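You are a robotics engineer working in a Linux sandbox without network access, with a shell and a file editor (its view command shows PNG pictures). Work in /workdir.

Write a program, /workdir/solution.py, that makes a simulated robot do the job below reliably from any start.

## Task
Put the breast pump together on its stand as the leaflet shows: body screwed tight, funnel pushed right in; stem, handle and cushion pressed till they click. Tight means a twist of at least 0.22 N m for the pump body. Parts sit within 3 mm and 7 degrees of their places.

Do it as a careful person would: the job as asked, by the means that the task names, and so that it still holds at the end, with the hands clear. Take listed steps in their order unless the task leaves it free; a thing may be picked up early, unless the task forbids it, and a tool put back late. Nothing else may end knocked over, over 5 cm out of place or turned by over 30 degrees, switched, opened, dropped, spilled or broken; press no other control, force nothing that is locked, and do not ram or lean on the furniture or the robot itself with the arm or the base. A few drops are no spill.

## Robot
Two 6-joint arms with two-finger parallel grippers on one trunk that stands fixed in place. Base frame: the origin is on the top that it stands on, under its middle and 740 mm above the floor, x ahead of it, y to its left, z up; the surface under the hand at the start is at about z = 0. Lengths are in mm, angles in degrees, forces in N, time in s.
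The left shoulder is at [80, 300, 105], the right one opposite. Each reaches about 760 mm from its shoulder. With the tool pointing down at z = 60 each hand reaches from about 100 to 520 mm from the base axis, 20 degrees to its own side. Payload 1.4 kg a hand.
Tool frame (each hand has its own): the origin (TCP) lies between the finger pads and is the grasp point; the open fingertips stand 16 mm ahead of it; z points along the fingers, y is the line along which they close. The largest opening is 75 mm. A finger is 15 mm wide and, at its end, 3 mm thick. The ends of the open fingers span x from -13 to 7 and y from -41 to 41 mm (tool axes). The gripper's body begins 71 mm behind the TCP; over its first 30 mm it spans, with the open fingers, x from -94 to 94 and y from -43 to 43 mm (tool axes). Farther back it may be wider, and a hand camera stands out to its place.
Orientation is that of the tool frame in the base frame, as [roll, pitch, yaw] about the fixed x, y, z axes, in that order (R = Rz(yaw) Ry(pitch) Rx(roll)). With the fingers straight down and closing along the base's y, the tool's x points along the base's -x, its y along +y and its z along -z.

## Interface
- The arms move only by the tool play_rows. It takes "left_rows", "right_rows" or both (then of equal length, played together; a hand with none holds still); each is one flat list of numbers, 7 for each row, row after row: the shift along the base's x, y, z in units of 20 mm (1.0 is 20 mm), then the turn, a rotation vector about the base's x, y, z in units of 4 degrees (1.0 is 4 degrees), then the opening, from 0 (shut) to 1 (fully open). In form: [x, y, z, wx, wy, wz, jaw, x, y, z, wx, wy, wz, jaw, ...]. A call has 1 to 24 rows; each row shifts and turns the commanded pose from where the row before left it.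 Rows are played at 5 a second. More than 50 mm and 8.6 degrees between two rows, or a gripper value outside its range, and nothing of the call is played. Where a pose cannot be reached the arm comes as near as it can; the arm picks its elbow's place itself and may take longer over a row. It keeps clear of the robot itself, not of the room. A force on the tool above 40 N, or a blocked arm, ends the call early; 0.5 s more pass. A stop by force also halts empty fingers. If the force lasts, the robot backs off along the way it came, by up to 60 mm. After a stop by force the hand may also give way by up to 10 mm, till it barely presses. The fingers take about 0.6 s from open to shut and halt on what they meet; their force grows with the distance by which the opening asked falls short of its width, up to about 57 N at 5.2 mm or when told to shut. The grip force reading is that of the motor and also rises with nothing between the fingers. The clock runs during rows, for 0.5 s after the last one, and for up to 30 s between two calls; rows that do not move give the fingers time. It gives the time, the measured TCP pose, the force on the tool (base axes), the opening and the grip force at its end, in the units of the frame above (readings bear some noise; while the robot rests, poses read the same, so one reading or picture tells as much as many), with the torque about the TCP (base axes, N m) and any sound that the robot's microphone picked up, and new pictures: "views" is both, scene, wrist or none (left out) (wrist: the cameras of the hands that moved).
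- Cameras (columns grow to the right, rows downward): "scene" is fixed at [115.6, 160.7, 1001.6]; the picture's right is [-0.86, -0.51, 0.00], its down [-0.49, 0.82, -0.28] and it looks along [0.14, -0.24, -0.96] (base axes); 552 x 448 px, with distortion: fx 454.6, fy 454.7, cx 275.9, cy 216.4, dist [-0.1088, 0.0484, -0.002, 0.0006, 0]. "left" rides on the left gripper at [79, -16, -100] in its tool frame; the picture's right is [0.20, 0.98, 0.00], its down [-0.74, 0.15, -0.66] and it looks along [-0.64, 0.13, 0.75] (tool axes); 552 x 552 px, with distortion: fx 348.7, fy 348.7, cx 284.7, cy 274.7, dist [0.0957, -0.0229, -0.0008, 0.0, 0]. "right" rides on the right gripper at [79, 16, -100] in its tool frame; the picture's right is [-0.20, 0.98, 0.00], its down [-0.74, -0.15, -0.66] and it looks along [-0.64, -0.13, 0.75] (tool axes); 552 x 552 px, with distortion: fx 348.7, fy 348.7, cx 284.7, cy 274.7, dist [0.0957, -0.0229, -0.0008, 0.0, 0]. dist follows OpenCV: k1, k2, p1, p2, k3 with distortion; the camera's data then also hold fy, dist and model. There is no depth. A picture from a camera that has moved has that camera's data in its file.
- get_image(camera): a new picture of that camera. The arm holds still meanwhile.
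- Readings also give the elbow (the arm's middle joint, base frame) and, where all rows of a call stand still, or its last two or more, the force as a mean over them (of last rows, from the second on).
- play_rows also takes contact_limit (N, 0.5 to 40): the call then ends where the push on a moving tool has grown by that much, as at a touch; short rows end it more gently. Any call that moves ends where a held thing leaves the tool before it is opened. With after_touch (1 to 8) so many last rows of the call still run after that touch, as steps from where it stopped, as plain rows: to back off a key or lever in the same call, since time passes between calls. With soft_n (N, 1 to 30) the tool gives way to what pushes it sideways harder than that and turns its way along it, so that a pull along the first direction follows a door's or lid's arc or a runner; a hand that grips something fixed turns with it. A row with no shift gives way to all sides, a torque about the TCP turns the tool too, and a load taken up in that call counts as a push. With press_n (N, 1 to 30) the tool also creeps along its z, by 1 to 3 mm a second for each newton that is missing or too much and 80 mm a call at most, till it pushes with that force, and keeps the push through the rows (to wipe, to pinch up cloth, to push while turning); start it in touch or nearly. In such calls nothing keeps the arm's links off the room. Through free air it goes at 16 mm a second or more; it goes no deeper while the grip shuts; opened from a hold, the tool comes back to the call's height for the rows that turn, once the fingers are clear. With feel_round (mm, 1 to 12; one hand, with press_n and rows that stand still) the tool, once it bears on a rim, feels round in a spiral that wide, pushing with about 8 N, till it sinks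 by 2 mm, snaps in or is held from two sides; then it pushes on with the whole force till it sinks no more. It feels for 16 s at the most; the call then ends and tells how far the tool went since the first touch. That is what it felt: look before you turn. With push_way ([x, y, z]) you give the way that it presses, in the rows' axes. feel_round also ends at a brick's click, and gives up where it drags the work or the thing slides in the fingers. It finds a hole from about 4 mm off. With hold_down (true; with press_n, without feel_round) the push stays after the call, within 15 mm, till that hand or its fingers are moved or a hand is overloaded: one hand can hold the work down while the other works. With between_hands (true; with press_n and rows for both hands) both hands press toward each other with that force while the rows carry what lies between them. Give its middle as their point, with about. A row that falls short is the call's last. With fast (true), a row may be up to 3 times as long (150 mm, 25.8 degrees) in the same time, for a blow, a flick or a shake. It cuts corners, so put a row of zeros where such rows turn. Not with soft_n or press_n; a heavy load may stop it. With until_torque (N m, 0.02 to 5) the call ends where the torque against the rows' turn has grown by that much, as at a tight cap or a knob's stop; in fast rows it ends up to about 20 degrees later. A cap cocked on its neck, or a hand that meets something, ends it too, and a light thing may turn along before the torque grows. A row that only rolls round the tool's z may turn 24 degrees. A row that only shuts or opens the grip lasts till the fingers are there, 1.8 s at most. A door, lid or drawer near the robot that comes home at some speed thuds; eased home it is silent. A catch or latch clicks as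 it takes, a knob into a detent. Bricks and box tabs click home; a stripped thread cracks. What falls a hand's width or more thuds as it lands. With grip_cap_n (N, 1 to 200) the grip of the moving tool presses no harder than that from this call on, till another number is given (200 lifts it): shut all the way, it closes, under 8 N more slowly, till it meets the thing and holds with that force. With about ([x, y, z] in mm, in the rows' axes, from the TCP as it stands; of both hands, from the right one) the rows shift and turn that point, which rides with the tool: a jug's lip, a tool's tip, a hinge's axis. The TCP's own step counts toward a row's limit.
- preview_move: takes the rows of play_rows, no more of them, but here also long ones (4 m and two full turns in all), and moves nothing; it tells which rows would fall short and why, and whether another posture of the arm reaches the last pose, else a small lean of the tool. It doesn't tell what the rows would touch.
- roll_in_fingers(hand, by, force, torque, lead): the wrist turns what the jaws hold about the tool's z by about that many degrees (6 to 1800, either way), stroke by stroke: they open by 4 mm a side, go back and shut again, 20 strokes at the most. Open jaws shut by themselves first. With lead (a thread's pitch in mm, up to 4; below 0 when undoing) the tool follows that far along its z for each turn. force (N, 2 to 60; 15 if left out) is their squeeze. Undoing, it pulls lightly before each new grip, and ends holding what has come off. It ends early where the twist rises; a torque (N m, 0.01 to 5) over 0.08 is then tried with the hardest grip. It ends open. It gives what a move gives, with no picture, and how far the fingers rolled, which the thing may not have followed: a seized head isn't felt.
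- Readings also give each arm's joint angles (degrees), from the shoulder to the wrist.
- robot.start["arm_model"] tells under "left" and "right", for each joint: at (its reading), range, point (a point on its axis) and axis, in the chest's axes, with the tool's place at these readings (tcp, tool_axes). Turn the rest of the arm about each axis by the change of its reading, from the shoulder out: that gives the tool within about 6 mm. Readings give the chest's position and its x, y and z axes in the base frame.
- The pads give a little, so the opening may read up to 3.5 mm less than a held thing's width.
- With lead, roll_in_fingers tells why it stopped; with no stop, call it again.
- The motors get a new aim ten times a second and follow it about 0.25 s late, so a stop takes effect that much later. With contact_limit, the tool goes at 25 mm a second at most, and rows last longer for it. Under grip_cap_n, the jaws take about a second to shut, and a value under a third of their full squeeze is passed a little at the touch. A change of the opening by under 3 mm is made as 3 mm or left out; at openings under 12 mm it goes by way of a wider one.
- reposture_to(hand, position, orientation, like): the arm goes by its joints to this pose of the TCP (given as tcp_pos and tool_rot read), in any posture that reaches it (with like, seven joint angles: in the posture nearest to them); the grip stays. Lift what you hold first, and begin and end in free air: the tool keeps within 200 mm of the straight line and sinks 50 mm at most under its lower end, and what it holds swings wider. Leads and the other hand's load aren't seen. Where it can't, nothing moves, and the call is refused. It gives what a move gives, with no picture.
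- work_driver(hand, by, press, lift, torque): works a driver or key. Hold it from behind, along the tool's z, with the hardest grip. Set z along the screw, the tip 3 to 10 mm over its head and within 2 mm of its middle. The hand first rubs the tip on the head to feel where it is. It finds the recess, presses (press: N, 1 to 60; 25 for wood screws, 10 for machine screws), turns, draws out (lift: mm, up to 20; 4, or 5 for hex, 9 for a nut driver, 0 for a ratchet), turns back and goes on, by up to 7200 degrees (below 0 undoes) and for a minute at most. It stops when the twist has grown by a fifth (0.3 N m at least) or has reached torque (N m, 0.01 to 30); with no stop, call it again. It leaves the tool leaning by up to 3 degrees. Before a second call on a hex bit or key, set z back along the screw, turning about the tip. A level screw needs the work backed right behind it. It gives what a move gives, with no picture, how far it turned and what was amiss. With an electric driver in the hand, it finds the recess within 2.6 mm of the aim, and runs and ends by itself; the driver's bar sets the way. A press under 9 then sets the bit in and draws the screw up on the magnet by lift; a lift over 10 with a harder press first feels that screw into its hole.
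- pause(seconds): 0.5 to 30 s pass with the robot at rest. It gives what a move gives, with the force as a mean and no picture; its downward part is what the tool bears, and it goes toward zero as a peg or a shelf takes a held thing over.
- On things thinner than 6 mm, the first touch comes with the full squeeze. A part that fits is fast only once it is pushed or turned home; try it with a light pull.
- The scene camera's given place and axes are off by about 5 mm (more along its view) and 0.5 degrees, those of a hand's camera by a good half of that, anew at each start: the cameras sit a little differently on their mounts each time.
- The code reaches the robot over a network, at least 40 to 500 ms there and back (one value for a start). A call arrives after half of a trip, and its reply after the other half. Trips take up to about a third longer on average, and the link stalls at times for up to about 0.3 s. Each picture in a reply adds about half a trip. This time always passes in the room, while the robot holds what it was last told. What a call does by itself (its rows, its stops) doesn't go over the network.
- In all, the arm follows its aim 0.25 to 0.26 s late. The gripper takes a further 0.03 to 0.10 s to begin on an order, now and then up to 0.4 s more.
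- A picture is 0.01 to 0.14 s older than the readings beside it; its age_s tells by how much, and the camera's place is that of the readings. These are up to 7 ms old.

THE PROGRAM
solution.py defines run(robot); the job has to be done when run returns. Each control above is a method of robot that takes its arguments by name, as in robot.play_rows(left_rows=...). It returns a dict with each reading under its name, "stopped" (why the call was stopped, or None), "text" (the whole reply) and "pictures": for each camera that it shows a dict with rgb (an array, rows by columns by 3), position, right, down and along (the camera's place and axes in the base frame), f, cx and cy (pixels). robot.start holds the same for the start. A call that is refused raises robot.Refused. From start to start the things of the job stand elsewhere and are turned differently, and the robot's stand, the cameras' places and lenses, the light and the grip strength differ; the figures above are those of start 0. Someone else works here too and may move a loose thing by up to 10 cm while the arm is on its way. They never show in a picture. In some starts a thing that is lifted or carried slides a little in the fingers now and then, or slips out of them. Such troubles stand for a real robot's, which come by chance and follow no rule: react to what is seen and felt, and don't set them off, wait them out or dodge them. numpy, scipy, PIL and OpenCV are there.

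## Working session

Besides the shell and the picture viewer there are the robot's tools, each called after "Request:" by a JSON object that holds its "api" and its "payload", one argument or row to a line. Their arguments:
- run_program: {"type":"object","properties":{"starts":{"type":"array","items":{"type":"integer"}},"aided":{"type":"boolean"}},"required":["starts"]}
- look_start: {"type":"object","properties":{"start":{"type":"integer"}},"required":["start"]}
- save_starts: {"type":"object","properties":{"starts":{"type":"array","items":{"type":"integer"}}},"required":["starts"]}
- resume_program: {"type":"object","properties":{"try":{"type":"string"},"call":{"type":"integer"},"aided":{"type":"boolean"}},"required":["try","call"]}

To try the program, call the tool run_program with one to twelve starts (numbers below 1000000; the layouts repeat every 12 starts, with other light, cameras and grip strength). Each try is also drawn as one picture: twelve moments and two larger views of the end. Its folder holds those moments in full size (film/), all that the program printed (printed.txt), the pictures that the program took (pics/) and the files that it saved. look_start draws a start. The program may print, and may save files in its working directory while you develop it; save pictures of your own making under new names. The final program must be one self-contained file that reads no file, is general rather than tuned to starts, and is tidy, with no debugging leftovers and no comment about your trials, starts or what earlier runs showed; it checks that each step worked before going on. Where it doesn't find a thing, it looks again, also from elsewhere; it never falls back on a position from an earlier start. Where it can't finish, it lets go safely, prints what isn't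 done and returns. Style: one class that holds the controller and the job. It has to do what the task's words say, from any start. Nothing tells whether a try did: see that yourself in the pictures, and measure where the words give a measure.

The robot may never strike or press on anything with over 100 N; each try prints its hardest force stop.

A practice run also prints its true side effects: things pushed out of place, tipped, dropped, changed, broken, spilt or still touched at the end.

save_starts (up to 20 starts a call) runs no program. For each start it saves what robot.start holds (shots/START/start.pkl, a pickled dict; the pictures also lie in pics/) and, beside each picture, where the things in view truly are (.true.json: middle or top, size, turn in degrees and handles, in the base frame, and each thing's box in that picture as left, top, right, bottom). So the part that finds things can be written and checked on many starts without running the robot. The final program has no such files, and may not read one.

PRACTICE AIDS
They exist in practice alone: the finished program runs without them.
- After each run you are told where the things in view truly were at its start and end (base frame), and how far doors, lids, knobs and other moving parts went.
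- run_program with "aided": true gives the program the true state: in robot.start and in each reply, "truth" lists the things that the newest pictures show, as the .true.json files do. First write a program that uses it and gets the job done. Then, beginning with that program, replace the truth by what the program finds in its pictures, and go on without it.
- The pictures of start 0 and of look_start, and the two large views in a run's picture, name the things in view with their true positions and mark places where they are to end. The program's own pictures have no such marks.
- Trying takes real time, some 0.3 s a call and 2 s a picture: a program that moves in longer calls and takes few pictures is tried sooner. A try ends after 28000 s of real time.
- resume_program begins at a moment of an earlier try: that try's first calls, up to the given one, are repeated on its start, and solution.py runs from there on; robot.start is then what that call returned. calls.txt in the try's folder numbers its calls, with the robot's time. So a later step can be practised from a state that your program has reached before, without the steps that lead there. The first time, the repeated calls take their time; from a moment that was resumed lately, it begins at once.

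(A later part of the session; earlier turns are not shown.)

```bash
cd /workdir; cat src/e_core.py
```

```text
# ---------------------------------------------------------------- the job

FIXED = union(lathe([(0, 0), (48, 0), (48, 80), (28, 110), (28, 700), (0, 700)], 8),
              *[moved(shape, shift(place * (1, 1, 0))) for place in SHOULDER.values()
                for shape in (box(-38, 38, 102, 0, 22), lathe([(0, 0), (45, 0), (45, 105), (0, 105)], 8))])
DRIFT = scatter((0.2, 0.2, 0.2, 0.5, 0.5, 0.5))
ROOM = 12.0
PAD_GIVE = 0.8


class Trouble(Exception):
    """A step did not go as planned."""


class PumpJob:
    """Keeps the estimate of the scene, moves the arms and works through the leaflet's steps."""

    def __init__(self, robot):
        self.robot = robot
        self.random = np.random.default_rng(0)
        self.nodes, self.arms, self.heard = {}, {}, ''
        self.seated, self.met, self.screwed = [], set(), 0.0
        self.cov = np.diag(np.tile([0.6, 0.6, 0.6, 3, 3, 3, 15, 15, 15], 2) ** 2)
        for k, hand in enumerate(SIDE):
            arm = self.arms[hand] = Record(at=slice(9 * k, 9 * k + 9), error=np.zeros(9), trim=np.zeros(6), opening=FULL_GAP,
                                           held=None)
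            self.read_arm(hand, robot.start)
            arm.aim = arm.q
            self.put(hand, None, EYE, DRIFT)
            self.put(hand + ' camera', hand, camera_mount(hand), scatter((0.25, 0.25, 0.25, 3, 3, 3)))
        scene = robot.start['pictures']['scene']
        turned = Rotation.from_matrix(np.array([scene['right'], scene['down'], scene['along']]).T).as_rotvec(degrees=True)
        self.put('scene camera', None, to_pose(np.r_[turned, scene['position']]), scatter((0.5, 0.5, 0.5, 5, 5, 10)))
        for name in SHAPES:
            self.put(name, None, EYE, ON_TRAY)
            self.nodes[name].known = False
        for tray, load in TRAYS.items():
            for name, spot in load.items():
                self.put(name, tray, shift(spot), ON_TRAY)
        for hand, arm in self.arms.items():
            self.observe(hand, None, chain(hand, arm.q)[-1], np.diag([0, 0, 0, 1, 1, 1]) / 4.0 ** 2)

    # ------------------------------------------------------------ the estimate
    # Each hand, camera and thing is a node with a pose in its parent's frame. The filter's state holds
    # the errors of these poses and, for each arm, the errors of its joint readings and of its base.

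    def put(self, name, parent, local, spread):
        """Starts a node anew, with nothing known of it but this pose and covariance."""
        if name not in self.nodes:
            self.nodes[name] = Record(at=slice(len(self.cov), len(self.cov) + 6))
            self.cov = np.pad(self.cov, (0, 6))
        node = self.nodes[name]
        node.parent, node.local, node.known = parent, local, True
        self.cov[node.at] = self.cov[:, node.at] = 0
        self.cov[node.at, node.at] = spread

    def loosen(self, name, spread):
        at = self.nodes[name].at
        self.cov[at, at] += spread

    def things(self):
        return [name for name in SHAPES if all(self.nodes[n].known for n in self.lineage(name))]

    def frames(self, hand, q):
        error = self.arms[hand].error
        return shift(error[6:]) @ chain(hand, q + error[:6])

    def solve(self, hand, T):
        """The joint readings at which the tool truly has these poses."""
        error = self.arms[hand].error
        return joint_angles(hand, shift(-error[6:]) @ T @ inv(self.nodes[hand].local)) - error[:6]

    def locate(self, name):
        """A node's pose in the base frame, and how that turns and shifts with the filter's state."""
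        if name is None:
            return EYE, np.zeros((6, len(self.cov)))
        node = self.nodes[name]
        T, J = self.locate(node.parent)
        if name in SIDE:
            arm = self.arms[name]
            links = self.frames(name, arm.q)
            T, J[:, arm.at] = links[-1], np.c_[joint_axes(name, links), np.eye(6)[:, 3:]]
        T = T @ node.local
        J[:, node.at] = adjoint(T)
        return T, J

    def where(self, name):
        return self.locate(name)[0]

    def relative(self, name, reference):
        (T, J), (base, J_base) = self.locate(name), self.locate(reference)
        return inv(base) @ T, adjoint(inv(T)) @ (J - J_base)

    def observe(self, name, reference, seen, information):
        """Takes in that a node was seen at this pose in the frame of another."""
        T, J = self.relative(name, reference)
        gain = self.cov @ J.T @ np.linalg.solve(np.eye(6) + information @ J @ self.cov @ J.T, information)
        change = gain @ to_vector(inv(T) @ seen)
        self.cov -= gain @ (J @ self.cov)
        self.cov = (self.cov + self.cov.T) / 2
        for arm in self.arms.values():
            arm.error = arm.error + change[arm.at]
        for node in self.nodes.values():
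            node.local = node.local @ to_pose(change[node.at])

    def attach(self, name, parent):
        """From now on the node moves with this parent."""
        node, A = self.nodes[name], np.eye(len(self.cov))
        node.local, A[node.at] = self.relative(name, parent)
        node.parent, self.cov = parent, A @ self.cov @ A.T

    def lineage(self, name):
        return [] if name is None else [name] + self.lineage(self.nodes[name].parent)

    def riding_on(self, name):
        return [thing for thing in self.things() if name in self.lineage(thing)]

    # ------------------------------------------------------------ the arms

    def read_arm(self, hand, reply):
        arm = self.arms[hand]
        turned = Rotation.from_euler('xyz', reply[hand + '_tool_rot'], degrees=True).as_rotvec(degrees=True)
        arm.q = joint_angles(hand, to_pose(np.r_[turned, reply[hand + '_tcp_pos']]))
        arm.gap, arm.force = reply[hand + '_finger_gap'], np.array(reply[hand + '_ft_force'])
        arm.torque = np.array(reply[hand + '_wrist_torque'])

    def call(self, control, **arguments):
        reply = getattr(self.robot, control)(**arguments)
        self.heard += str(reply.get('heard', ''))
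        for hand, arm in self.arms.items() if control != 'get_image' else ():
            before = arm.q
            self.read_arm(hand, reply)
            node, kept = self.nodes[hand], np.exp(-np.abs(arm.q - before).max() / 50)
            node.local = to_pose(kept * to_vector(node.local))
            self.cov[node.at] *= kept
            self.cov[:, node.at] *= kept
            self.loosen(hand, (1 - kept ** 2) * DRIFT)
        return reply

    def play(self, paths, **options):
        """Plays a list of joint angles for each given hand, then a row at rest; tells whether they ran through."""
        ways, rows = {}, {}
        for hand, path in paths.items():
            q = [self.arms[hand].aim, *np.clip(path, JOINT_LOW, JOINT_HIGH)]
            ways[hand] = np.concatenate([q[:1]] + [self.joint_steps(hand, a, b, 40, 7.5) for a, b in zip(q, q[1:])])
        count = max(len(q) for q in ways.values())
        for hand, q in ways.items():
            arm, T = self.arms[hand], chain(hand, q[np.minimum(np.arange(count + 1), len(q) - 1)])[:, -1]
            rows[hand] = np.c_[np.diff(T[:, :3, 3], axis=0) / 20, to_vector(T[1:] @ inv(T[:-1]))[:, :3] / 4,
                               np.full(count, arm.opening / FULL_GAP)]
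            arm.aim = q[-1]
        for k in range(0, count, 24):
            reply = self.call('play_rows', **{hand + '_rows': r[k:k + 24].ravel().tolist() for hand, r in rows.items()}, **options)
            if reply['stopped'] or any('out of reach' in key for key in reply):
                for hand in paths:
                    self.arms[hand].aim, self.arms[hand].trim = self.arms[hand].q, np.zeros(6)
                for hand in paths:
                    if self.arms[hand].held and f'({hand} hand): the held thing left' in str(reply['stopped']):
                        self.lose(hand)
                return False
        return True

    def lose(self, hand):
        arm = self.arms[hand]
        name, arm.held = arm.held, None
        self.attach(name, None)
        self.nodes[name].known = False
        raise Trouble(f'the {name} has slipped out of the fingers')

    def joint_steps(self, hand, a, b, step, angle):
        """Joint angles from a, which is left out, to b, so close that the tool moves by no more than step and angle."""
        T = chain(hand, np.linspace(a, b, 9))[:, -1]
        x = to_vector(inv(T[:-1]) @ T[1:])
        n = int(np.ceil(8 * max(norm(x[:, 3:], axis=1).max() / step, norm(x[:, :3], axis=1).max() / angle, 0.1)))
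        return np.linspace(a, b, n + 1)[1:]

    def follow(self, hand, poses, **options):
        """Takes the tool through these true poses."""
        arm, q = self.arms[hand], self.solve(hand, np.array(poses))
        if leeway(q).min() < -8:
            raise Trouble(f'the {hand} arm cannot reach that far')
        return self.play({hand: q + arm.trim}, **options)

    def move(self, hand, T, step=12.0, **options):
        return self.follow(hand, between(self.where(hand), T, step, step / 2.5), **options)

    def settle(self, hand, T, tolerance=0.5):
        """Makes up for the joints' give and friction until the tool is at T."""
        arm = self.arms[hand]
        for allowed in np.linspace(tolerance, tolerance + 0.8, 7):
            miss = to_vector(inv(self.where(hand)) @ T)
            if norm(miss[3:]) < allowed and norm(miss[:3]) < 1.5 * allowed:
                return
            arm.trim = np.clip(0.4 * arm.trim + 0.6 * (arm.aim - arm.q), -2, 2)
            self.follow(hand, [T])

    def set_opening(self, hand, opening, **options):
        self.arms[hand].opening = opening
        self.play({hand: [self.arms[hand].aim] * 3}, **options)

    # ------------------------------------------------------------ keeping clear

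    def balls(self, hand, q, gap):
        """Centres, for each set of joint angles, and radii of the balls that fill an arm."""
        links = self.frames(hand, q)
        groups = [(links[..., k, :, :], np.array(balls, float)) for k, balls in LINK_BALLS.items()]
        groups.append((links[..., 6, :, :] @ self.nodes[hand].local, hand_balls(hand, gap)))
        return np.concatenate([apply(T, balls[:, :3]) for T, balls in groups], -2), np.concatenate([b[:, 3] for _, b in groups])

    def solids(self, names, view_from=EYE):
        poses = {name: view_from @ self.where(name) for name in names}
        return [(poses[name] @ frame, solid) for name in names for frame, solid in SHAPES[name].solids]

    def clearance(self, hand, q, gap=None, ignore=(), laden=False, alone=False):
        """The least room round an arm at each set of joint angles; laden counts what it holds, alone leaves out the other arm."""
        arm, other = self.arms[hand], self.arms[OTHER[hand]]
        centres, radii = self.balls(hand, q, arm.gap if gap is None else gap)
        own = norm(centres[:, :6] - centres[:, -4, None], axis=2).min(1) - radii[0] - radii[-4]
        carried = self.riding_on(hand)
        if laden and carried:
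            load = np.concatenate([apply(self.relative(name, hand)[0], SKINS[name]) for name in carried])
            centres = np.concatenate([centres, apply(self.frames(hand, q)[:, -1] @ self.nodes[hand].local, load)], 1)
            radii = np.r_[radii, np.ones(len(load))]
        centres, radii = centres[:, 2:], radii[2:]
        points = centres.reshape(-1, 3)
        obstacles = self.solids([name for name in self.things() if name not in carried and name not in ignore])
        room = np.minimum(distance(obstacles + FIXED.solids, points), points[:, 2])
        if not alone:
            theirs, sizes = self.balls(OTHER[hand], other.q, other.gap)
            coarse = (sizes > 10) | (np.arange(len(sizes)) % 5 == 0)
            near = np.flatnonzero((np.abs(points - theirs.mean(0)) < np.abs(theirs - theirs.mean(0)).max(0) + 110).all(1))
            room[near] = np.minimum(room[near], (cdist(points[near], theirs[coarse]) - sizes[coarse] - 10).min(1))
        return np.minimum(own, (room.reshape(len(q), -1) - radii).min(1))

    def route(self, hand, goal):
        """Joint angles to pass through on a free way to the goal."""
        start = self.arms[hand].q
        ends = np.array([start, goal])
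        tight, tips = self.clearance(hand, ends, laden=True) - 1, chain(hand, ends)[:, -1, :3, 3]

        def free(*corners):
            for a, b in zip(corners, corners[1:]):
                q = self.joint_steps(hand, a, b, 10, 4)
                wanted = (tight + 0.1 * cdist(chain(hand, q)[:, -1, :3, 3], tips)).min(1).clip(max=ROOM)
                if (leeway(q) < min(leeway(ends).min(), 2)).any() or (self.clearance(hand, q, laden=True) < wanted).any():
                    return False
            return True

        def shortened(way):
            for k in range(len(way) - 2, 0, -1):
                if free(way[k - 1], way[k + 1]):
                    del way[k]
            return way[1:]

        if free(start, goal):
            return [goal]
        trees = [[start]], [[goal]]
        for attempt in range(400):
            ours, theirs = trees[attempt % 2], trees[1 - attempt % 2]
            way = ours[0 if attempt < 8 else self.random.integers(len(ours))]
            if attempt < 8:
                q = way[-1] + np.array([0, -1, 0, 0.3, 0, 0]) * 7 * (1 + attempt // 2)
            else:
                q = way[-1] + self.random.normal(size=(6, 6)) * self.random.uniform(4, 30)
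                q = np.clip(q, JOINT_LOW + 4, JOINT_HIGH - 4)
                q = q[self.clearance(hand, q, laden=True).argmax()]
            q = np.clip(q, JOINT_LOW + 4, JOINT_HIGH - 4)
            if free(way[-1], q):
                ours.append(way + [q])
                for rest in sorted(theirs, key=lambda w: norm(w[-1] - q))[:2]:
                    if free(q, rest[-1]):
                        return shortened((ours[-1] + rest[::-1])[::1 - attempt % 2 * 2])
        raise Trouble(f'no free way for the {hand} arm')

    def travel(self, hand, T):
        """Takes the tool to T on a way that keeps clear of everything known."""
        arm, goal = self.arms[hand], self.solve(hand, T)
        if leeway(goal) < -1:
            raise Trouble(f'the {hand} arm cannot reach that far')
        corners, path = [arm.aim] + self.route(hand, goal), []
        for a, b in zip(corners, corners[1:]):
            path += [*self.joint_steps(hand, a, b, 30, 7), b]
        arm.trim = np.zeros(6)
        if not self.play({hand: path}):
            raise Trouble(f'the {hand} arm was stopped on its way')

    def rest(self, hand):
        T = shift(SHOULDER[hand] + (170, 50 * SIDE[hand], 125)) @ aimed(15 * SIDE[hand], 25)
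        if np.abs(self.arms[hand].q - self.solve(hand, T)).max() > 5:
            self.travel(hand, T)

    # ------------------------------------------------------------ measuring

    def picture(self, camera):
        view = make_view(self.call('get_image', camera=camera)['pictures'][camera])
        view.camera = camera + ' camera'
        return view

    def cover(self, view, name):
        """What may hide a thing, in the camera's frame."""
        W = inv(self.where(view.camera))
        balls = [self.balls(hand, arm.q, arm.gap) for hand, arm in self.arms.items()]
        balls = np.concatenate([np.c_[apply(W, centres), radii + 0.8] for centres, radii in balls])
        return Record(balls=balls[(balls[:, 2] > 0) & (norm(balls[:, :3], axis=1) > balls[:, 3] + 15)],
                      solids=self.solids([thing for thing in self.things() if thing != name], W))

    def calibrate_mount(self, hand, picture):
        """Finds how a hand's camera sits from where the fingers show in its picture."""
        view, shape, bare = make_view(picture), jaws(self.arms[hand].gap), Record(balls=np.zeros((0, 4)), solids=[])
        C, J = self.relative(hand, hand + ' camera')
        fits = [refine(view, shape, C @ shift(offset), C, J @ self.cov @ J.T, bare, (14, 10, 8, 6, 4, 3, 2, 1.5))
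                for offset in np.r_[np.zeros((1, 3)), 4 * np.eye(3), -4 * np.eye(3)]]
        fit = max(fits, key=lambda f: f.quality)
        if fit.quality > 0.4:
            self.observe(hand, hand + ' camera', fit.pose, softened(fit.information, scatter((0.1, 0.1, 0.1, 0.3, 0.3, 0.3))))

    def shape(self, name):
        """A thing's shape as it is now: a soft part is squashed between the fingers."""
        for hand, arm in self.arms.items():
            if arm.held == name and PARTS[name].squeeze < 200:
                across, S = self.relative(hand, name)[0][:3, 1], EYE.copy()
                S[:3, :3] -= np.outer(across, across) * np.clip(1 - (arm.gap + PAD_GIVE) / arm.width, 0, 0.5)
                return moved(SHAPES[name], S)
        return SHAPES[name]

    def fit(self, view, name):
        """The best fit of a thing near where it is expected, or None where too little of it would show."""
        shape, cover = self.shape(name), self.cover(view, name)
        C, J = self.relative(name, view.camera)
        spread = J @ self.cov @ J.T
        line = outline(view, shape, C, cover, step=4)
        if line.shown < 0.3 or line.weight.sum() < 8:
            return None
        motion = edge_motion(view, line, C)
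        blur = np.sqrt(np.percentile((motion @ spread * motion).sum(1), 90))
        poses = [C] + [T for _, T in (slide(view, shape, C, 3 * blur + 3, cover) if blur > 1.5 else ())]
        firmness = np.linalg.inv(spread + scatter((0.5,) * 6))
        fits = [refine(view, shape, T, C, 4 * spread + scatter((1.5, 1.5, 1.5, 1, 1, 1)), cover) for T in poses]
        for fit in fits:
            miss = to_vector(inv(C) @ fit.pose)
            fit.surprise = miss @ firmness @ miss
        return max(fits, key=lambda f: f.quality * min(1, f.shown / line.shown + 0.2) - 0.002 * min(f.surprise, 50))

    def take_in(self, view, name, fit):
        sight = inv(fit.pose)[:3, 3] - SKINS[name].mean(0)
        noise = scatter((0.4, 0.4, 0.4, 0.25, 0.25, 0.25), shift(SKINS[name].mean(0)))
        noise[3:, 3:] += np.outer(sight, sight) * (0.2 / np.ptp(SKINS[name], axis=0).mean() + 0.008) ** 2
        self.observe(name, view.camera, fit.pose, softened(fit.information, noise / fit.shown))

    def unsettle(self, name):
        """Allows for a thing having been moved, having settled or having slid in the fingers."""
        parent = self.nodes[name].parent
        if parent in SIDE:
            self.loosen(name, scatter((3, 10, 3, 4, 1, 4), self.relative(parent, name)[0]))
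        elif name in self.seated:
            self.loosen(name, scatter((3, 3, 0, 0.5, 0.5, 0.5) if name in ('bottle', 'funnel') else (1, 1, 4, 0.5, 0.5, 1)))
        elif name in PARTS and parent == PARTS[name].on:
            self.loosen(name, scatter((6, 6, 4, 3, 3, 3)))
        elif name in SHAPES:
            T = self.where(name)
            self.loosen(name, scatter((1, 1, 8, 12, 12, 0.5), inv(T) @ shift(T[:3, 3])))

    def measure(self, view, name):
        """Updates a thing from a picture: True where it was seen, False where it is missing, None where it is hidden."""
        fit, before = self.fit(view, name), self.cov.copy()
        if fit is None:
            return None
        if fit.quality < SURE_FIT or fit.surprise > 25:
            lineage = [thing for thing in self.lineage(name) if thing in SHAPES]
            for things in filter(None, (lineage[:1], lineage[1:])):
                for thing in things:
                    self.unsettle(thing)
                wider = self.fit(view, name)
                if wider and wider.surprise < 25 and wider.quality > max(SURE_FIT, fit.quality + (0.1 if fit.surprise < 25 else -0.03)):
                    fit = wider
                    break
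            else:
                self.cov = before
        if fit.quality < GOOD_FIT:
            return False
        self.take_in(view, name, fit)
        return True

    def look(self, camera, *names):
        view = self.picture(camera)
        return [self.measure(view, name) for name in names]
```

```bash
cd /workdir; sed -n 1,290p src/g_job.py
```

```text
    # ------------------------------------------------------------ gripping

    def viewpoint(self, hand, point, reach, apart_from=None):
        """A free tool pose from which the hand's camera sees a point from about this far, below the fingers."""
        bearing = heading(point - SHOULDER[hand])
        swing, tilt, far = (g.ravel() for g in np.meshgrid(np.arange(-75, 76, 15), np.arange(0, 71, 10), (1, 1.2, 1.5)))
        sight = unit(np.array([0, -0.36, 1]))
        T = shift(point) @ aimed(bearing + swing, tilt) @ shift(-apply(camera_mount(hand), np.outer(far * reach, sight)))
        q = self.solve(hand, T)
        cost = np.abs(swing) / 90 + np.abs(tilt - 25) / 40 + 3 * far
        eyes = apply(T, camera_mount(hand)[:3, 3])
        if apart_from is not None:
            cost += np.abs(angle_between(eyes - point, apart_from - point) - 90) / 25
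        centres, radii = self.balls(OTHER[hand], self.arms[OTHER[hand]].q, self.arms[OTHER[hand]].gap)
        cost += 2 * hidden_by_balls(np.c_[centres, radii + 5][radii > 5], point, eyes).any(1)
        cost += 2 * hidden(self.solids([n for n in self.things() if distance(self.solids([n]), point[None])[0] > 25]), point, eyes)
        fine = np.flatnonzero(leeway(q) > 4)
        fine = fine[self.clearance(hand, q[fine], FULL_GAP, laden=True) > 20] if len(fine) else fine
        return T[fine[cost[fine].argmin()]] if len(fine) else None

    def middle(self, name):
        return apply(self.where(name), SKINS[name].mean(0))

    def nearest_hand(self, point):
        return min(SIDE, key=lambda hand: norm(SHOULDER[hand] - point))

    def inspect(self, hand, *names, reach=200, apart_from=None):
        """Takes a hand's camera to where it sees the last of these things, and measures them all."""
        T = self.viewpoint(hand, self.middle(names[-1]), reach, apart_from)
        if T is None:
            return [None] * len(names)
        self.arms[hand].opening = FULL_GAP
        self.travel(hand, T)
        return self.look(hand, *names)

    def rate_grips(self, hand, name, part_poses, grips, way_out, wanted=True, force=0 * UP, alone=True):
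        """Cost of holding a part at these poses with these grips, pushing with a force, and of the way out; inf if impossible."""
        tools = part_poses @ grips.pose
        shape, tools = tools.shape[:-2], tools.reshape(-1, 4, 4)
        opening = np.broadcast_to(grips.opening, shape).ravel()
        q = self.solve(hand, shift(np.multiply.outer((0, 0.5, 1), way_out[None])) @ tools)
        left = np.minimum(leeway(q).min(0), leeway(q[0] + joint_give(hand, q[0], force)))
        cost = np.where((left > 3) & np.broadcast_to(wanted, shape).ravel(), 3 / np.maximum(left, 1), np.inf)
        for gap in np.unique(opening):
            k = np.flatnonzero(np.isfinite(cost) & (opening == gap))
            if len(k):
                room = self.clearance(hand, q[:, k].reshape(-1, 6), gap, [name], alone=alone).reshape(3, -1).min(0)
                cost[k] += np.where(room > 0.5, 1.5 / np.maximum(room, 0.5), np.inf)
        return (cost + np.nan_to_num(np.abs(q[0, :, 4] - 90) / 90 + np.abs(q[0, :, 5]) / 200)).reshape(shape)

    def cheapest(self, hand, grips, cost):
        k = np.unravel_index(cost.argmin(), cost.shape)
        return Record(cost=cost[k], hand=hand, pose=grips.pose[k], width=grips.width[k[0], 0], opening=grips.opening[k[0], 0])

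    def seat(self, name):
        return self.where(PARTS[name].on) @ PARTS[name].seat

    def rate_taking(self, hand, name):
        grips = GRIPS[name]
        return grips.cost + self.rate_grips(hand, name, self.where(name), grips, UP * (PARTS[name].lift + 15), np.isfinite(grips.cost))

    def rate_giving(self, hand, name, grips, spins=0, wanted=True):
        part, seat = PARTS[name], self.seat(name)
        return self.rate_grips(hand, name, seat @ rz(spins), grips, seat[:3, 2] * (part.depth + 15), wanted, -part.push * seat[:3, 2])

    def choose_grip(self, name, taking=None):
        """The hand and grip that suit both taking a part up and putting it in its place."""
        options = []
        for hand in SIDE:
            take = taking[hand] if taking else self.rate_taking(hand, name)
            wanted = np.isfinite(take) if PARTS[name].keyed else np.isfinite(take).any(1)[:, None]
            give = self.rate_giving(hand, name, GRIPS[name], wanted=wanted)
            options.append(self.cheapest(hand, GRIPS[name], take + (give if PARTS[name].keyed else give.min(1, keepdims=True))))
        return min(options, key=lambda option: option.cost)

    def grasp(self, name, grip, height):
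        """Comes down on a thing from this height, watching it, and closes the fingers on it."""
        hand, arm = grip.hand, self.arms[grip.hand]
        if not np.isfinite(grip.cost):
            raise Trouble(f'there is no way to grip the {name}')
        arm.opening = grip.opening
        self.travel(hand, rise(height) @ self.where(name) @ grip.pose)
        seen = self.look(hand, name)
        if seen == [False]:
            raise Trouble(f'the {name} is not where it was')
        self.settle(hand, rise(height) @ self.where(name) @ grip.pose, 1.5)
        self.move(hand, rise(3) @ self.where(name) @ grip.pose)
        if not any(seen + self.look(hand, name)) and name not in self.seated:
            raise Trouble(f'the {name} does not show between the fingers')
        self.settle(hand, self.where(name) @ grip.pose, 0.6)
        self.set_opening(hand, 0, grip_cap_n=PARTS[name].squeeze)
        if not (0.5 * grip.width if PARTS[name].squeeze < 200 else grip.width - 4.5) < arm.gap < grip.width + 3:
            raise Trouble(f'the fingers missed the {name}')

    def pick(self, name):
        """Takes a part up; gives the hand that holds it."""
        part, grip = PARTS[name], self.choose_grip(name)
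        hand = grip.hand if np.isfinite(grip.cost) else self.nearest_hand(self.middle(name))
        self.rest(OTHER[hand])
        if self.inspect(hand, name) == [False]:
            raise Trouble(f'the {name} is not where it was')
        grip = self.choose_grip(name)
        hand, arm = grip.hand, self.arms[grip.hand]
        self.rest(OTHER[hand])
        self.grasp(name, grip, part.lift + 15)
        self.attach(name, hand)
        arm.held, arm.width = name, grip.width
        self.loosen(name, scatter((2, 3, 2, 0.7, 1.5, 0.7), grip.pose))
        self.centre_in_fingers(hand, name)
        T = self.where(hand)
        if name == 'cushion':  # It gives way as it comes off its peg, and the fingers need time to follow.
            self.move(hand, rise(17) @ T, 1)
        self.move(hand, rise(part.lift + 15) @ T, 8)
        self.check_held(hand)
        self.look(hand, name)
        return hand

    def check_held(self, hand):
        if self.arms[hand].gap < 0.35 * self.arms[hand].width:
            self.lose(hand)

    def centre_in_fingers(self, hand, name):
        """Takes in that the closed fingers hold a round part with its axis midway between them."""
        G = self.relative(name, hand)[0]
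        pad = inv(G) @ shift((0, 0, 8))
        axis = unit(G[:3, 2] * (1, 0, 1))
        straight = G @ to_pose(np.r_[G[:3, :3].T @ np.cross(G[:3, 2], axis) * np.degrees(1), 0, 0, 0])
        straight = shift((0, -apply(straight, UP * pad[2, 3])[1], 0)) @ straight
        frame = rise(pad[2, 3]) @ rz(heading(pad[:3, 1]) - 90)
        self.observe(name, hand, straight, np.linalg.inv(scatter((1.5, 1e3, 1e3, 1e3, 0.4, 1e3), frame)))

    def let_go(self, hand, onto, way_out):
        """Opens the hand and draws it back; the part is then taken to rest on the given thing."""
        arm = self.arms[hand]
        name, arm.held = arm.held, None
        self.attach(name, onto)
        self.loosen(name, scatter((3, 3, 1, 3, 3, 3) if name == 'cushion' else (1.5, 1.5, 1, 0.7, 0.7, 1.5)))
        self.set_opening(hand, min(FULL_GAP, arm.width + 18))
        self.move(hand, shift(way_out) @ self.where(hand), 8)

    # ------------------------------------------------------------ putting in

    def tool_for(self, hand, name, aim, height):
        """The tool's pose when the held part is this far short of its place, which aim turns and shifts."""
        return self.seat(name) @ aim @ rise(height) @ inv(self.relative(name, hand)[0])

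    def offset(self, name):
        """How far a part is from its place: across, along its axis, and in tilt."""
        T = inv(self.seat(name)) @ self.where(name)
        middle = apply(T, UP * SKINS[name][:, 2].mean()) - UP * SKINS[name][:, 2].mean()
        return norm(middle[:2]), middle[2], angle_between(T[:3, 2], UP)

    def watch(self, cameras, name):
        """Measures a held part and what it goes on with these cameras."""
        names = self.lineage(PARTS[name].on)[1::-1] + [name]
        seen = np.array([self.look(camera, *names) for camera in cameras], bool).any(0)
        return seen[:-1].any() and seen[-1]

    def insert(self, hand, name):
        """Brings the held part before its place, lines it up by both hands' cameras and slides it in; gives the aim."""
        part, helper = PARTS[name], OTHER[hand]
        spins = np.arange(0, 1 if part.keyed else 360, 5)
        held = Record(pose=inv(self.relative(name, hand)[0]), opening=min(FULL_GAP, self.arms[hand].width + 18))
        cost = self.rate_giving(hand, name, held, spins)
        if not np.isfinite(cost.min()):
            raise Trouble(f'the {name} cannot be brought to its place in this grip')
        aim, cameras = rz(spins[cost.argmin()]), [hand]
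        self.travel(hand, self.tool_for(hand, name, aim, part.depth + 15))
        self.check_held(hand)
        self.watch(cameras, name)
        T = self.viewpoint(helper, apply(self.seat(name), UP * (part.depth + 5)), 210, self.where(hand + ' camera')[:3, 3])
        if T is not None:
            self.arms[helper].opening = FULL_GAP
            self.travel(helper, T)
            self.watch([helper], name)
            cameras.append(helper)
        for nudge in NUDGES:
            self.move(hand, self.tool_for(hand, name, aim, part.depth + 6))
            self.settle(hand, self.tool_for(hand, name, aim, part.depth + 4))
            if not self.watch(cameras, name):
                raise Trouble(f'the {name} or the {part.on} is not where it should be')
            self.settle(hand, self.tool_for(hand, name, aim @ nudge, part.depth + 2))
            if self.slide_in(hand, name, aim @ nudge, cameras):
                return aim
        raise Trouble(f'the {name} does not go in')

    def slide_in(self, hand, name, aim, cameras):
        """Tells whether the part went in; it backs out again where it did not."""
        part, start = PARTS[name], self.where(hand)
        height = part.depth + 2
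        for goal in [part.depth - 8] * (part.depth > 15) + [part.short]:
            done = self.follow(hand, self.tool_for(hand, name, aim, np.linspace(height, goal, int((height - goal) / 2) + 2)[1:]))
            self.check_held(hand)
            if height > part.depth:
                self.jostle()
                self.watch(cameras, name)
            height = goal
            self.rec_in(hand, name, goal)
            if not done or self.offset(name)[1] > goal + 3:
                self.move(hand, start, 4)
                self.jostle()
                return False
        return True

    def jostle(self, times=1):
        """Allows for the bottle having rocked in the stand, and the stand having crept."""
        self.loosen('stand', times * scatter((0, 0, 0, 0.7, 0.7, 0)))
        if 'bottle' in self.seated:
            self.loosen('bottle', times * scatter((1, 1, 0, 0.4, 0.4, 0)))

    # ------------------------------------------------------------ pressing

    def bearing(self, hand, T, way, force):
        """Joint aims at which the tool stays on the line through T along way and pushes along it."""
        q = self.solve(hand, shift((self.where(hand) - T)[:3, 3] @ way * way) @ T)
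        return q + self.arms[hand].trim + joint_give(hand, q, force * way)

    def press(self, hand, T, way, forces, holder=None):
        """Pushes harder and harder till something clicks, while the holder pushes back; gives the last force."""
        held_at = self.where(holder) if holder else None
        for force in forces:
            paths = {hand: [self.bearing(hand, T, way, force)] * 2}
            if holder:
                q = self.solve(holder, shift(0.3 * force * brace(way)) @ held_at)
                paths[holder] = [q + self.arms[holder].trim + joint_give(holder, q, force * brace(way))] * 2
            done = not self.play(paths)
            self.rec(hand, T, force, holder, held_at)
            if done or self.heard or norm(self.arms[hand].force) > 27:
                break
        return force

    def ease_off(self, poses):
        """Takes the load off these hands, which end at the given poses."""
        for _ in range(2):
            if self.play({hand: np.linspace(self.arms[hand].aim, self.solve(hand, T) + self.arms[hand].trim, 5)[1:]
                          for hand, T in poses.items()}):
                break

    def choose_hold(self, hand, way):
        """The best grip on the handle's cap for holding the pump against a push this way."""
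        grips, T, force = GRIPS['handle'], self.where('handle'), 26 * brace(way)
        askew = angle_between((T @ grips.pose)[..., :3, 2], force)
        cost = self.rate_grips(hand, 'handle', T, grips, 30 * UP, np.isfinite(grips.cost) & (askew < 80), force, alone=False)
        return self.cheapest(hand, grips, cost + (askew / 30) ** 2)

    def press_home(self, hand, way):
        """Presses with one hand, and where that is sideways holds the pump with the other; tells whether it clicked."""
        holder = OTHER[hand] if way[2] > -0.9 else None
        if holder:
            self.grasp('handle', self.choose_hold(holder, way), 30)
        poses = {h: self.where(h) for h in (hand, holder) if h}
        self.press(hand, poses[hand], way, FORCES, holder)
        self.ease_off(poses)
        self.jostle()
        return bool(self.heard)

    def draw_back(self, hand, way, opening=FULL_GAP):
        self.set_opening(hand, opening, grip_cap_n=200)
        self.move(hand, shift(way) @ self.where(hand))

    def choose_poke(self):
        seat, options = self.seat('cushion'), []
        for hand in SIDE:
            cost = POKE.cost + self.rate_grips(hand, 'cushion', seat, POKE, 25 * seat[:3, 2], force=-26 * seat[:3, 2])
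            options.append(self.cheapest(hand, POKE, cost))
        return min(options, key=lambda option: option.cost + norm(self.where(option.hand)[:3, 3] - seat[:3, 3]) / 100)

    def poke(self, name):
        """Presses the cushion home with the fingertips inside it; tells whether it clicked."""
        axis, grip = self.seat(name)[:3, 2], self.choose_poke()
        if not np.isfinite(grip.cost):
            raise Trouble(f'the {name} cannot be pressed')
        hand = grip.hand
        self.set_opening(hand, grip.opening, grip_cap_n=200)
        self.travel(hand, self.seat(name) @ rise(25) @ grip.pose)
        self.look(hand, PARTS[name].on, name)
        self.move(hand, self.seat(name) @ rise(5) @ grip.pose, 6)
        self.settle(hand, self.seat(name) @ rise(3) @ grip.pose, 0.8)
        clicked = self.press_home(hand, -axis)
        self.draw_back(hand, 25 * axis, grip.opening - 8)
        self.draw_back(OTHER[hand], 30 * UP)
        return clicked

    # ------------------------------------------------------------ screwing

    def imagined(self):
        """A copy of the estimate to plan with."""
        plan = copy(self)
        plan.nodes, plan.arms, plan.cov = deepcopy(self.nodes), deepcopy(self.arms), self.cov.copy()
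        return plan
```

```bash
cd /workdir; sed -n 290,530p src/g_job.py; cat dev/job.py dev/harness.py dev/s1.py dev/build.sh
```

```text
        return plan

    def best_stroke(self, hand, wanted, force, alone=True):
        """The grip on the body from which a hand can turn it best by the wanted angle, and how far."""
        grips, way = GRIPS['body'], int(np.sign(wanted))
        cost = self.rate_grips(hand, 'body', self.where('body'), grips, UP * 20, force=-force * UP, alone=alone)
        reach = np.cumprod([np.roll(np.isfinite(cost), -way * k, 1) for k in range(20)], 0).sum(0) * 10 - 10
        reach = np.minimum(reach, abs(wanted))
        halfway = np.take_along_axis(cost, (np.arange(len(SPINS)) + way * (reach // 20).astype(int)) % len(SPINS), 1)
        cost = np.where(reach < min(abs(wanted), TWIST), np.inf, cost + grips.cost + halfway + (abs(wanted) - reach) / 7)
        cost = cost + norm(self.where(hand)[:3, 3] - self.middle('body')) / 100
        grip = self.cheapest(hand, grips, cost)
        grip.angle = way * reach.flat[cost.argmin()]
        return grip

    def stroke(self, wanted, force=0):
        """Turns the body once by up to the wanted angle, bearing down on it; gives the angle."""
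        grip = min((self.best_stroke(hand, wanted, force) for hand in SIDE), key=lambda option: option.cost)
        hand = grip.hand
        self.rest(OTHER[hand])
        self.grasp('body', grip, 20)
        T = self.where(hand)
        poses = spun(T, np.linspace(0, grip.angle, int(abs(grip.angle) // 5) + 2), self.where('body'))
        if force:
            self.play({hand: [self.bearing(hand, T, -UP, force)] * 2})
        self.play({hand: [self.bearing(hand, rise(-0.2 * force) @ P, -UP, force) for P in poses]})
        self.rec(hand, poses[-1], force)
        if force:
            self.ease_off({hand: poses[-1]})
        return self.end_stroke(hand, T)

    def end_stroke(self, hand, T):
        """Takes in how far the hand has turned the body since it was at T, and lets go; gives that angle."""
        node, turned = self.nodes['body'], to_vector(self.where(hand) @ inv(T))[2]
        node.local = node.local @ rz(turned) @ rise(max(min(turned / 120, 0), min(-self.offset('body')[1], 0)))
        self.loosen('body', scatter((0.3, 0.3, 4, 0.2, 0.2, 0.7)))
        self.jostle(2)
        self.draw_back(hand, 20 * UP)
        return turned

    def choose_twist(self):
        """The grips for holding the bottle with one hand and twisting the body with the other."""
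        pairs = []
        for holder in SIDE:
            plan, cost = self.imagined(), SIDE_HOLD.cost
            for _ in range(2):
                cost = cost + plan.rate_grips(holder, 'bottle', self.where('bottle'), SIDE_HOLD, 12 * UP, np.isfinite(cost)) / 2
                plan.nodes['body'].local = plan.nodes['body'].local @ rz(-TWIST)
            plan = self.imagined()
            for _ in range(12):
                hold = self.cheapest(holder, SIDE_HOLD, cost)
                if np.isfinite(hold.cost):
                    cost[:, cost.min(0).argmin()] = np.inf
                    plan.arms[holder].q, plan.arms[holder].gap = self.solve(holder, self.where('bottle') @ hold.pose), hold.width
                    pairs.append((hold, plan.best_stroke(OTHER[holder], -TWIST, 0, alone=False)))
        return min(pairs, key=lambda pair: pair[0].cost + pair[1].cost, default=(hold, hold))

    def tighten(self):
        """Twists the body while the other hand holds the bottle; tells whether it has become tight."""
        hold, grip = self.choose_twist()
        self.note('TWIST', hold.hand, hold.cost, grip.cost)
        if not np.isfinite(hold.cost + grip.cost):
            return False
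        hand, arm, holder = grip.hand, self.arms[grip.hand], self.arms[hold.hand]
        self.rest(hand)
        self.grasp('bottle', hold, 12)
        self.grasp('body', grip, 20)
        T, axis, before = self.where(hand), self.where('body'), arm.torque[2] - holder.torque[2]
        H = self.where(hold.hand)
        for angle in np.arange(1, TWIST, 1.0):
            self.follow(hand, [spun(T, -angle, axis)])
            twist = (arm.torque[2] - holder.torque[2] - before) / 2
            self.note('twist', angle, arm.torque, holder.torque, round(twist, 2), arm.force, holder.force, to_vector(inv(T) @ self.where(hand)), to_vector(inv(H) @ self.where(hold.hand)))
            if twist > TIGHT:
                break
        self.end_stroke(hand, T)
        self.draw_back(hold.hand, 12 * UP)
        return twist > TIGHT

    def screw(self):
        """Runs the body down its thread, then tightens it."""
        for _ in range(20):
            down = self.screwed > THREAD
            if down and self.tighten():
                return self.straighten()
            self.screwed -= self.stroke(-70 if down else -150, PARTS['body'].push)
        raise Trouble('the body does not get tight')

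    def straighten(self):
        """Looks at the pump, and stands it upright where the bottle leans in the stand."""
        for _ in range(3):
            hand = self.nearest_hand(self.middle('body'))
            self.rest(OTHER[hand])
            self.jostle()
            if not any(self.inspect(hand, 'body', 'stand', 'bottle', reach=260)):
                raise Trouble('the pump is not where it was')
            if self.offset('bottle')[2] < 2:
                return
            name = 'handle' if 'handle' in self.seated else 'body'
            grips = GRIPS[name]
            grip = min((self.cheapest(h, grips, self.rate_taking(h, name)) for h in SIDE), key=lambda option: option.cost)
            self.rest(OTHER[grip.hand])
            self.grasp(name, grip, 30)
            bottle = self.nodes['bottle']
            upright = PARTS['bottle'].seat @ rz(heading(bottle.local[:3, 0]))
            T = self.where('stand') @ upright @ inv(self.where('bottle')) @ self.where(grip.hand)
            self.move(grip.hand, T, 3)
            self.heard = ''
            self.press(grip.hand, T, -UP, [6])
            self.ease_off({grip.hand: T})
            bottle.local = upright
            self.draw_back(grip.hand, 30 * UP)
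        raise Trouble('the bottle leans in the stand')

    def rate_turn(self, angle, taking):
        """What the steps that are left would cost with the body turned by this angle."""
        plan, cost = self.imagined(), abs(angle) / 400
        plan.nodes['body'].local = plan.nodes['body'].local @ rz(angle)
        for name in ('handle', 'funnel', 'cushion'):
            grip = plan.choose_grip(name, taking[name])
            cost += grip.cost
            if not np.isfinite(cost):
                break
            plan.nodes[name].parent, plan.nodes[name].local = PARTS[name].on, PARTS[name].seat
            if name == 'funnel':
                spin = SPINS[plan.rate_giving(grip.hand, name, grip, SPINS).argmin()]
                cost += plan.rate_hold(grip.hand, plan.seat(name) @ rz(spin) @ grip.pose)
        else:
            grip = plan.choose_poke()
            cost += grip.cost + (plan.rate_hold(grip.hand, plan.seat('cushion') @ grip.pose) if np.isfinite(grip.cost) else 0)
        return cost

    def rate_hold(self, hand, T):
        self.arms[hand].q = self.solve(hand, T)
        return self.choose_hold(OTHER[hand], -self.seat('funnel')[:3, 2]).cost

    def turn_pump(self):
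        """Turns the pump in its stand so that one hand can push into the port while the other holds against it."""
        taking = {name: {hand: self.rate_taking(hand, name) for hand in SIDE} for name in ('handle', 'funnel', 'cushion')}
        hand = min(SIDE, key=lambda h: taking['funnel'][h].min())
        goals = heading(self.middle('body') - SHOULDER[hand]) + np.arange(-70, 71, 10)
        costs = np.array([self.rate_turn(wrap(goal - heading(self.where('body')[:3, 0])), taking) for goal in goals])
        if not np.isfinite(costs.min()):
            raise Trouble('no turn of the pump lets the hands reach the port')
        goal = goals[np.convolve(np.pad(costs.clip(max=costs.min() + 8), 1, 'edge'), (1, 2, 1), 'valid').argmin()]
        self.note_turn(goals, costs, goal)
        for _ in range(6):
            angle = wrap(goal - heading(self.where('body')[:3, 0]))
            if abs(angle) < 5:
                return self.straighten()
            self.stroke(angle)
            self.look(min(SIDE, key=lambda h: norm(self.where(h)[:3, 3] - self.middle('body'))), 'body')
        raise Trouble('the pump does not turn')

    # ------------------------------------------------------------ the leaflet's steps

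    def mount(self, name):
        """Takes a part, puts it in its place, presses it home where it needs that, and checks it."""
        part = PARTS[name]
        hand = self.nodes[name].parent if self.nodes[name].parent in SIDE else self.pick(name)
        self.heard = ''
        self.insert(hand, name)
        axis, fast = self.seat(name)[:3, 2], True
        if part.push > 10:
            fast = self.press_home(hand, -axis) or name == 'funnel'
        self.let_go(hand, part.on, axis * (part.lift + 10))
        if name == 'funnel':
            self.draw_back(OTHER[hand], 30 * UP)
        if name == 'cushion':
            fast = self.poke(name)
            self.nodes[name].local = part.seat
        if not fast:
            raise Trouble(f'the {name} did not click')
        self.check_place(hand, name)
        self.seated.append(name)

    def check_place(self, hand, name):
        node, part = self.nodes[name], PARTS[name]
        self.loosen(name, scatter((1.5, 1.5, 0, 0.7, 0.7, 1.5)))
        if name == 'body':
            seat = part.seat @ rise(part.short)
        else:
            seat = part.seat
        seen = self.look(hand, part.on, name)[1]
        if not seen:
            seen = self.inspect(hand, part.on, name)[1] or self.inspect(OTHER[hand], part.on, name)[1]
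        across, along, tilt = self.offset(name)
        self.note_place(name, seen, across, along, tilt)
        slack = 4 if self.heard else 2 if part.push > 10 else 0
        if not seen or across > 3.5 + slack or along > 3 + slack + 6 * (name == 'body') or tilt > 7 + slack:
            raise Trouble(f'the {name} is not in its place')
        self.observe(name, part.on, seat @ rz(heading((inv(seat) @ node.local)[:3, 0])),
                     np.diag([1, 1, 0, 3, 3, 2]))

    def recover(self):
        """Frees the hands of all but a part that is well held, and looks the table over again."""
        for hand, arm in self.arms.items():
            if not arm.held:
                self.set_opening(hand, FULL_GAP, grip_cap_n=200)
            T = self.where(hand)
            ways = shift(30 * unit(UP - np.multiply.outer((0, 1, 3), T[:3, 2]))) @ T
            ways = ways[leeway(self.solve(hand, ways)) > 1]
            if len(ways) and self.clearance(hand, arm.q[None], laden=True)[0] < 15:
                self.move(hand, ways[self.clearance(hand, self.solve(hand, ways), laden=True).argmax()], 6)
        self.survey()

    def attempt(self, step, *arguments):
        for tries_left in range(TRIES - 1, -1, -1):
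            try:
                return step(*arguments)
            except Trouble as trouble:
                if not tries_left:
                    raise
                self.note_trouble(trouble)
                self.recover()

    def run(self):
        steps = [(f'{name} in place', self.mount, name) for name in PARTS] + [('pump upright', self.straighten)]
        steps[3:3] = [('body tight', self.screw), ('port turned to the hands', self.turn_pump)]
        try:
            for hand in SIDE:
                self.calibrate_mount(hand, self.robot.start['pictures'][hand])
            self.survey()
            while steps:
                self.attempt(*steps[0][1:])
                self.note_step(steps.pop(0)[0])
        except (Trouble, self.robot.Refused) as trouble:
            print(f'Stopped, since {trouble}. Not done:', ', '.join(step[0] for step in steps))
        for hand in SIDE:
            self.rest(hand)


def run(robot):
    PumpJob(robot).run()
from harness import *
class Job(Dev):
    aided_survey=True
    def rec(s,h,T,F,holder=None,H=None):
        a=s.arms[h]; s.say(f'F{F}','F',a.force,[float(x) for x in a.torque],'off',(s.where(h)-T)[:3,3],to_vector(s.where(h)@inv(T))[:3],'gap',a.gap,*(['| H',s.arms[holder].force,(s.where(holder)-H)[:3,3]] if holder else []))
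    screwed=0.0
    def note(s,*a):
        if isinstance(a[0],dict): return super().note(a[0])
        with np.printoptions(precision=2): s.say(*a)
    def rec_in(s,h,name,goal): s.say('in',name,goal,np.array(s.offset(name)),'F',s.arms[h].force,'gap',s.arms[h].gap)
    def note_turn(s,goals,costs,goal): s.say('TURN',goals.round(),costs,round(goal))
    def note_place(s,name,*a): s.say('PLACE',name,a[0],np.array(a[1:]),s.tr(name))
    def note_trouble(s,t): s.say('TROUBLE',t,[(f.name,f.lineno) for f in traceback.extract_tb(t.__traceback__)][1:]); print('trouble:',t)
    def note_step(s,label): s.show(); s.done=getattr(s,'done',[])+[label]; s.ck(label)
    def show(s,*names):
        if 'truth' not in s.robot.start: return
        s.call('get_image',camera='scene')
        s.say('   TRUE',*[f"{n} {t['centre']} t{t['tilt']} y{t['yaw']:.0f} |" for n in names or ['stand']+s.seated for t in [truth_of(s.last,n)] if t])
    def grasp(s,name,grip,height):
        s.say('GRASP',name,grip.hand,f'cost {grip.cost:.1f} lean {angle_between(grip.pose[:3,2],-UP):.0f}',getattr(grip,'angle',''))
        try: super().grasp(name,grip,height)
        finally: s.say('   gap',s.arms[grip.hand].gap)
    def survey(s):
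        if not s.aided_survey: return super().survey()
        first=not s.nodes['stand'].known
        if first: s.seed()
        for h in SIDE: s.rest(h)
        s.call('get_image',camera='scene'); new=[]
        for n,t in s.truth.items():
            if n in s.seated or n in s.nodes and s.nodes[n].parent in SIDE: continue
            if truth_of(s.last,n) and (n not in s.nodes or not s.nodes[n].known or norm(apply(s.where(n),MID[n])-t['centre'])>6):
                if t['tilt']>30: s.say('LYING',n,t); raise KeyboardInterrupt('lying '+n)
                s.put(n,None,truepose(t,n),scatter((2,2,5,4,4,.5)))
        s.look('scene',*[n for n in s.things() if n!='leaflet'])
        for n in s.things():
            for tr in('grey tray','blue tray'):
                if n in PARTS and s.nodes[n].parent is None and (np.abs(s.relative(n,tr)[0][:2,3])<(100,110)).all(): s.attach(n,tr)
def go(robot,ck=None,f=None,cls=Job):
    s=cls(robot,ck)
    try: f(s) if f else s.run()
    except (Exception,KeyboardInterrupt) as e: s.say(traceback.format_exc()); print('EXC',repr(e))
    s.dump()
import sys, pickle, time, os, traceback
sys.path.insert(0,'/workdir/dev')
import pump
from pump import *
np.set_printoptions(precision=1,suppress=True,linewidth=200)
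NAME={'stand':'pump stand','bottle':'milk collecting bottle','body':'pump body','valve':'duckbill valve','diaphragm':'pump diaphragm','stem':'pull stem','funnel':'pump funnel','cushion':'funnel cushion','handle':'pump handle','grey tray':'grey drying tray','blue tray':'blue drying tray','leaflet':'breast pump leaflet'}
MID={'stand':(0,0,12),'bottle':(0,0,48),'body':(-10.8,0,47),'valve':(0,0,18.5),'diaphragm':(0,0,15),'stem':(0,0,16.5),'funnel':(0,0,35),'cushion':(0,0,14.5),'handle':(22.5,0,-30),'grey tray':(0,0,15.5),'blue tray':(0,0,53),'leaflet':(0,0,132.5)}
def truth_of(L,name):
    for t in L.get('truth',[]) or []:
        if t['name']==NAME[name]: return t
def truepose(t,name):
    c=np.array(t['centre'],float); c[2]=t['foot_top_z'][0]+t['size'][2]/2
    return shift(c)@rz(t['yaw'])@shift(-np.array(MID[name]))
def draw(view,items,size=300,pad=15):
    ls=[outline(view,s,C,cv,step=1.5) for s,C,cv in items]
    px=np.concatenate([l.pixels for l in ls])
    if not len(px): return np.zeros((50,50,3),np.uint8)
    lo=np.maximum(px.min(0)-pad,0).astype(int); hi=(px.max(0)+pad).astype(int)
    crop=view.rgb[lo[1]:hi[1],lo[0]:hi[0]]; z=size/max(crop.shape[:2])
    im=cv2.resize(crop,None,fx=z,fy=z,interpolation=cv2.INTER_CUBIC)
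    for j,l in enumerate(ls):
        for p in ((l.pixels-lo+.5)*z-.5).round().astype(int):
            if 0<=p[1]<im.shape[0] and 0<=p[0]<im.shape[1]: im[p[1],p[0]]=[(255,0,0),(0,0,255),(0,200,0)][j%3]
    return np.ascontiguousarray(im[::-1,::-1]) if view.rgb.shape[0]==552 else im
def tile(ims,path,width=1500):
    rows=[[]]; w=0
    for im in ims:
        if w+im.shape[1]>width and rows[-1]: rows.append([]); w=0
        rows[-1].append(im); w+=im.shape[1]
    W=max(sum(i.shape[1] for i in r) for r in rows); out=np.zeros((sum(max(i.shape[0] for i in r) for r in rows),W,3),np.uint8); y=0
    for r in rows:
        x=0
        for i in r: out[y:y+i.shape[0],x:x+i.shape[1]]=i; x+=i.shape[1]
        y+=max(i.shape[0] for i in r)
    cv2.imwrite(path,out[...,::-1])
_mv=pump.make_view
def make_view(p):
    v=_mv(p); v.rgb=np.asarray(p['rgb']); return v
pump.make_view=make_view
class Dev(PumpJob):
    verbose=False
    def __init__(s,robot,ck=None):
        s.n=0; s.last=robot.start; s.out=open('log.txt','w',buffering=1); s.calls=[('start',{},s.strip(robot.start))]; s.truth={}
        s.note(robot.start); os.makedirs('fits',exist_ok=True)
        if ck: s.__dict__.update(pickle.load(open(ck,'rb'))); s.robot=robot
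        else: super().__init__(robot)
    def strip(s,L): return {k:({c:{a:b for a,b in p.items() if a!='rgb'} for c,p in v.items()} if k=='pictures' else v) for k,v in L.items()}
    def note(s,L):
        for n in NAME:
            t=truth_of(L,n)
            if t: s.truth[n]=t
    def say(s,*a): print(f'[{s.n}]',*a,file=s.out)
    def ck(s,tag=''):
        pickle.dump({k:v for k,v in s.__dict__.items() if k not in('robot','out','last','calls')},open(f'ck{s.n}.pkl','wb')); s.say('CHECKPOINT',tag,'cpu',round(time.process_time()))
    def dump(s): pickle.dump(s.calls,open('calls.pkl','wb'))
    def call(s,control,**a):
        s.n+=1; L=s.last=super().call(control,**a); s.calls.append((control,a,s.strip(L))); s.note(L)
        extra=[l for l in L['text'].split('\n') if l.strip() and not l.startswith(('time','left_','right_','chest','left joints','right joints','stops so far'))] if control!='get_image' else []
        if extra or L['stopped']: s.say('  !',control,L['stopped'],extra)
        return L
    def tr(s,name):
        t=truth_of(s.last,name)
        if not t: return ''
        T=s.where(name); return f"true {t['centre']} z{t['foot_top_z']} t{t['tilt']} y{t['yaw']:.0f} err {apply(T,MID[name])-t['centre']} t{angle_between(T[:3,2],UP):.1f} y{heading(T[:3,0]):.0f}"
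    def brief(s,name):
        t=truth_of(s.last,name)
        return f"e{apply(s.where(name),MID[name])-t['centre']} t{t['tilt']}" if t else ''
    def fit(s,view,name,*a,**k):
        C=s.relative(name,view.camera)[0]; f=super().fit(view,name,*a,**k)
        if f is None: s.say('   ',view.camera[:5],name,'hidden'); return f
        m=SKINS[name].mean(0); d0,d1=norm(apply(C,m)),norm(apply(f.pose,m))
        s.say('   ',view.camera[:5],name,f'q{f.quality:.2f} s{f.shown:.2f} sur{f.surprise:.0f}',to_vector(inv(C)@f.pose),f'd{d0:.0f} r{d1-d0:.1f}',s.brief(name))
        im=draw(view,[(s.shape(name),f.pose,s.cover(view,name))]); cv2.putText(im,f'{s.n} {name[:5]} {f.quality:.2f}',(2,12),0,.45,(255,255,0)); cv2.imwrite(f'fits/{s.n:03d}_{name.replace(" ","")}.png',im[...,::-1])
        return f
    def take_in(s,view,name,fit):
        super().take_in(view,name,fit); t=s.tr(name)
        if t and s.verbose: s.say('        ',t)
    def seed(s):
        for n,t in s.truth.items():
            loose=(.15,.15,5 if n in('body','handle','grey tray','blue tray','leaflet') else .5,4,4,.5)
            s.put(n,None,truepose(t,n),scatter(loose))
import sys; sys.path.insert(0,'/workdir/dev')
from col import *
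class S(PumpJob):
    def note(s,*a): s.o.append(str(a[2]))
    def note_find(s,view,name,fits):
        t=s.th.get(name); cam=s.where(view.camera)
        if not t: s.o.append(f'{name[:6]} unlisted {max([f.merit for f in fits],default=0):.2f}'); return
        e=np.array([norm(apply(cam@f.pose,MID[name])[:2]-t['centre'][:2]) for f in fits]); m=np.array([f.merit for f in fits]); ok=e<(40 if name in('leaflet',*TRAYS) else 28)
        s.o.append(f"{name[:4]} {m[ok].max(initial=0)*100:.0f}/{m[~ok].max(initial=0)*100:.0f}")
for n in sys.argv[1:] or sorted(os.listdir('shots'),key=int):
    r=R(n); s=S(r); s.th=things(n); s.o=[]; t=time.process_time()
    v=make_view(r.start['pictures']['scene']); v.camera='scene camera'; white_balance(v,apply(inv(s.where(v.camera)),TABLE[np.abs(TABLE[:,1])<450]))
    for k in ('leaflet','blue tray','grey tray','stand','valve','diaphragm'):
        s.find(v,k)
        if k in s.things() and k in s.th:
            T=s.where(k); e=apply(T,MID[k])-s.th[k]['centre']; y=wrap(heading(T[:3,0])-s.th[k]['yaw'])*(k in('leaflet',*TRAYS))
            if norm(e)>28 or abs(y)>4: s.o.append(f'WRONG{e}{y:.0f}')
        elif k not in s.things(): s.o.append('NONE')
    print(n,*s.o,f'{time.process_time()-t:.0f}s',flush=True)
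    im=v.rgb.copy()
    for k in s.things():
        for p in outline(v,SHAPES[k],s.relative(k,v.camera)[0],s.cover(v,k)).pixels.round().astype(int): im[p[1],p[0]]=(255,0,0)
    cv2.imwrite(f'/tmp/s_{n}.png',im[...,::-1])
cd /workdir/src && cat [a-z]_*.py > /workdir/dev/pump.py
```

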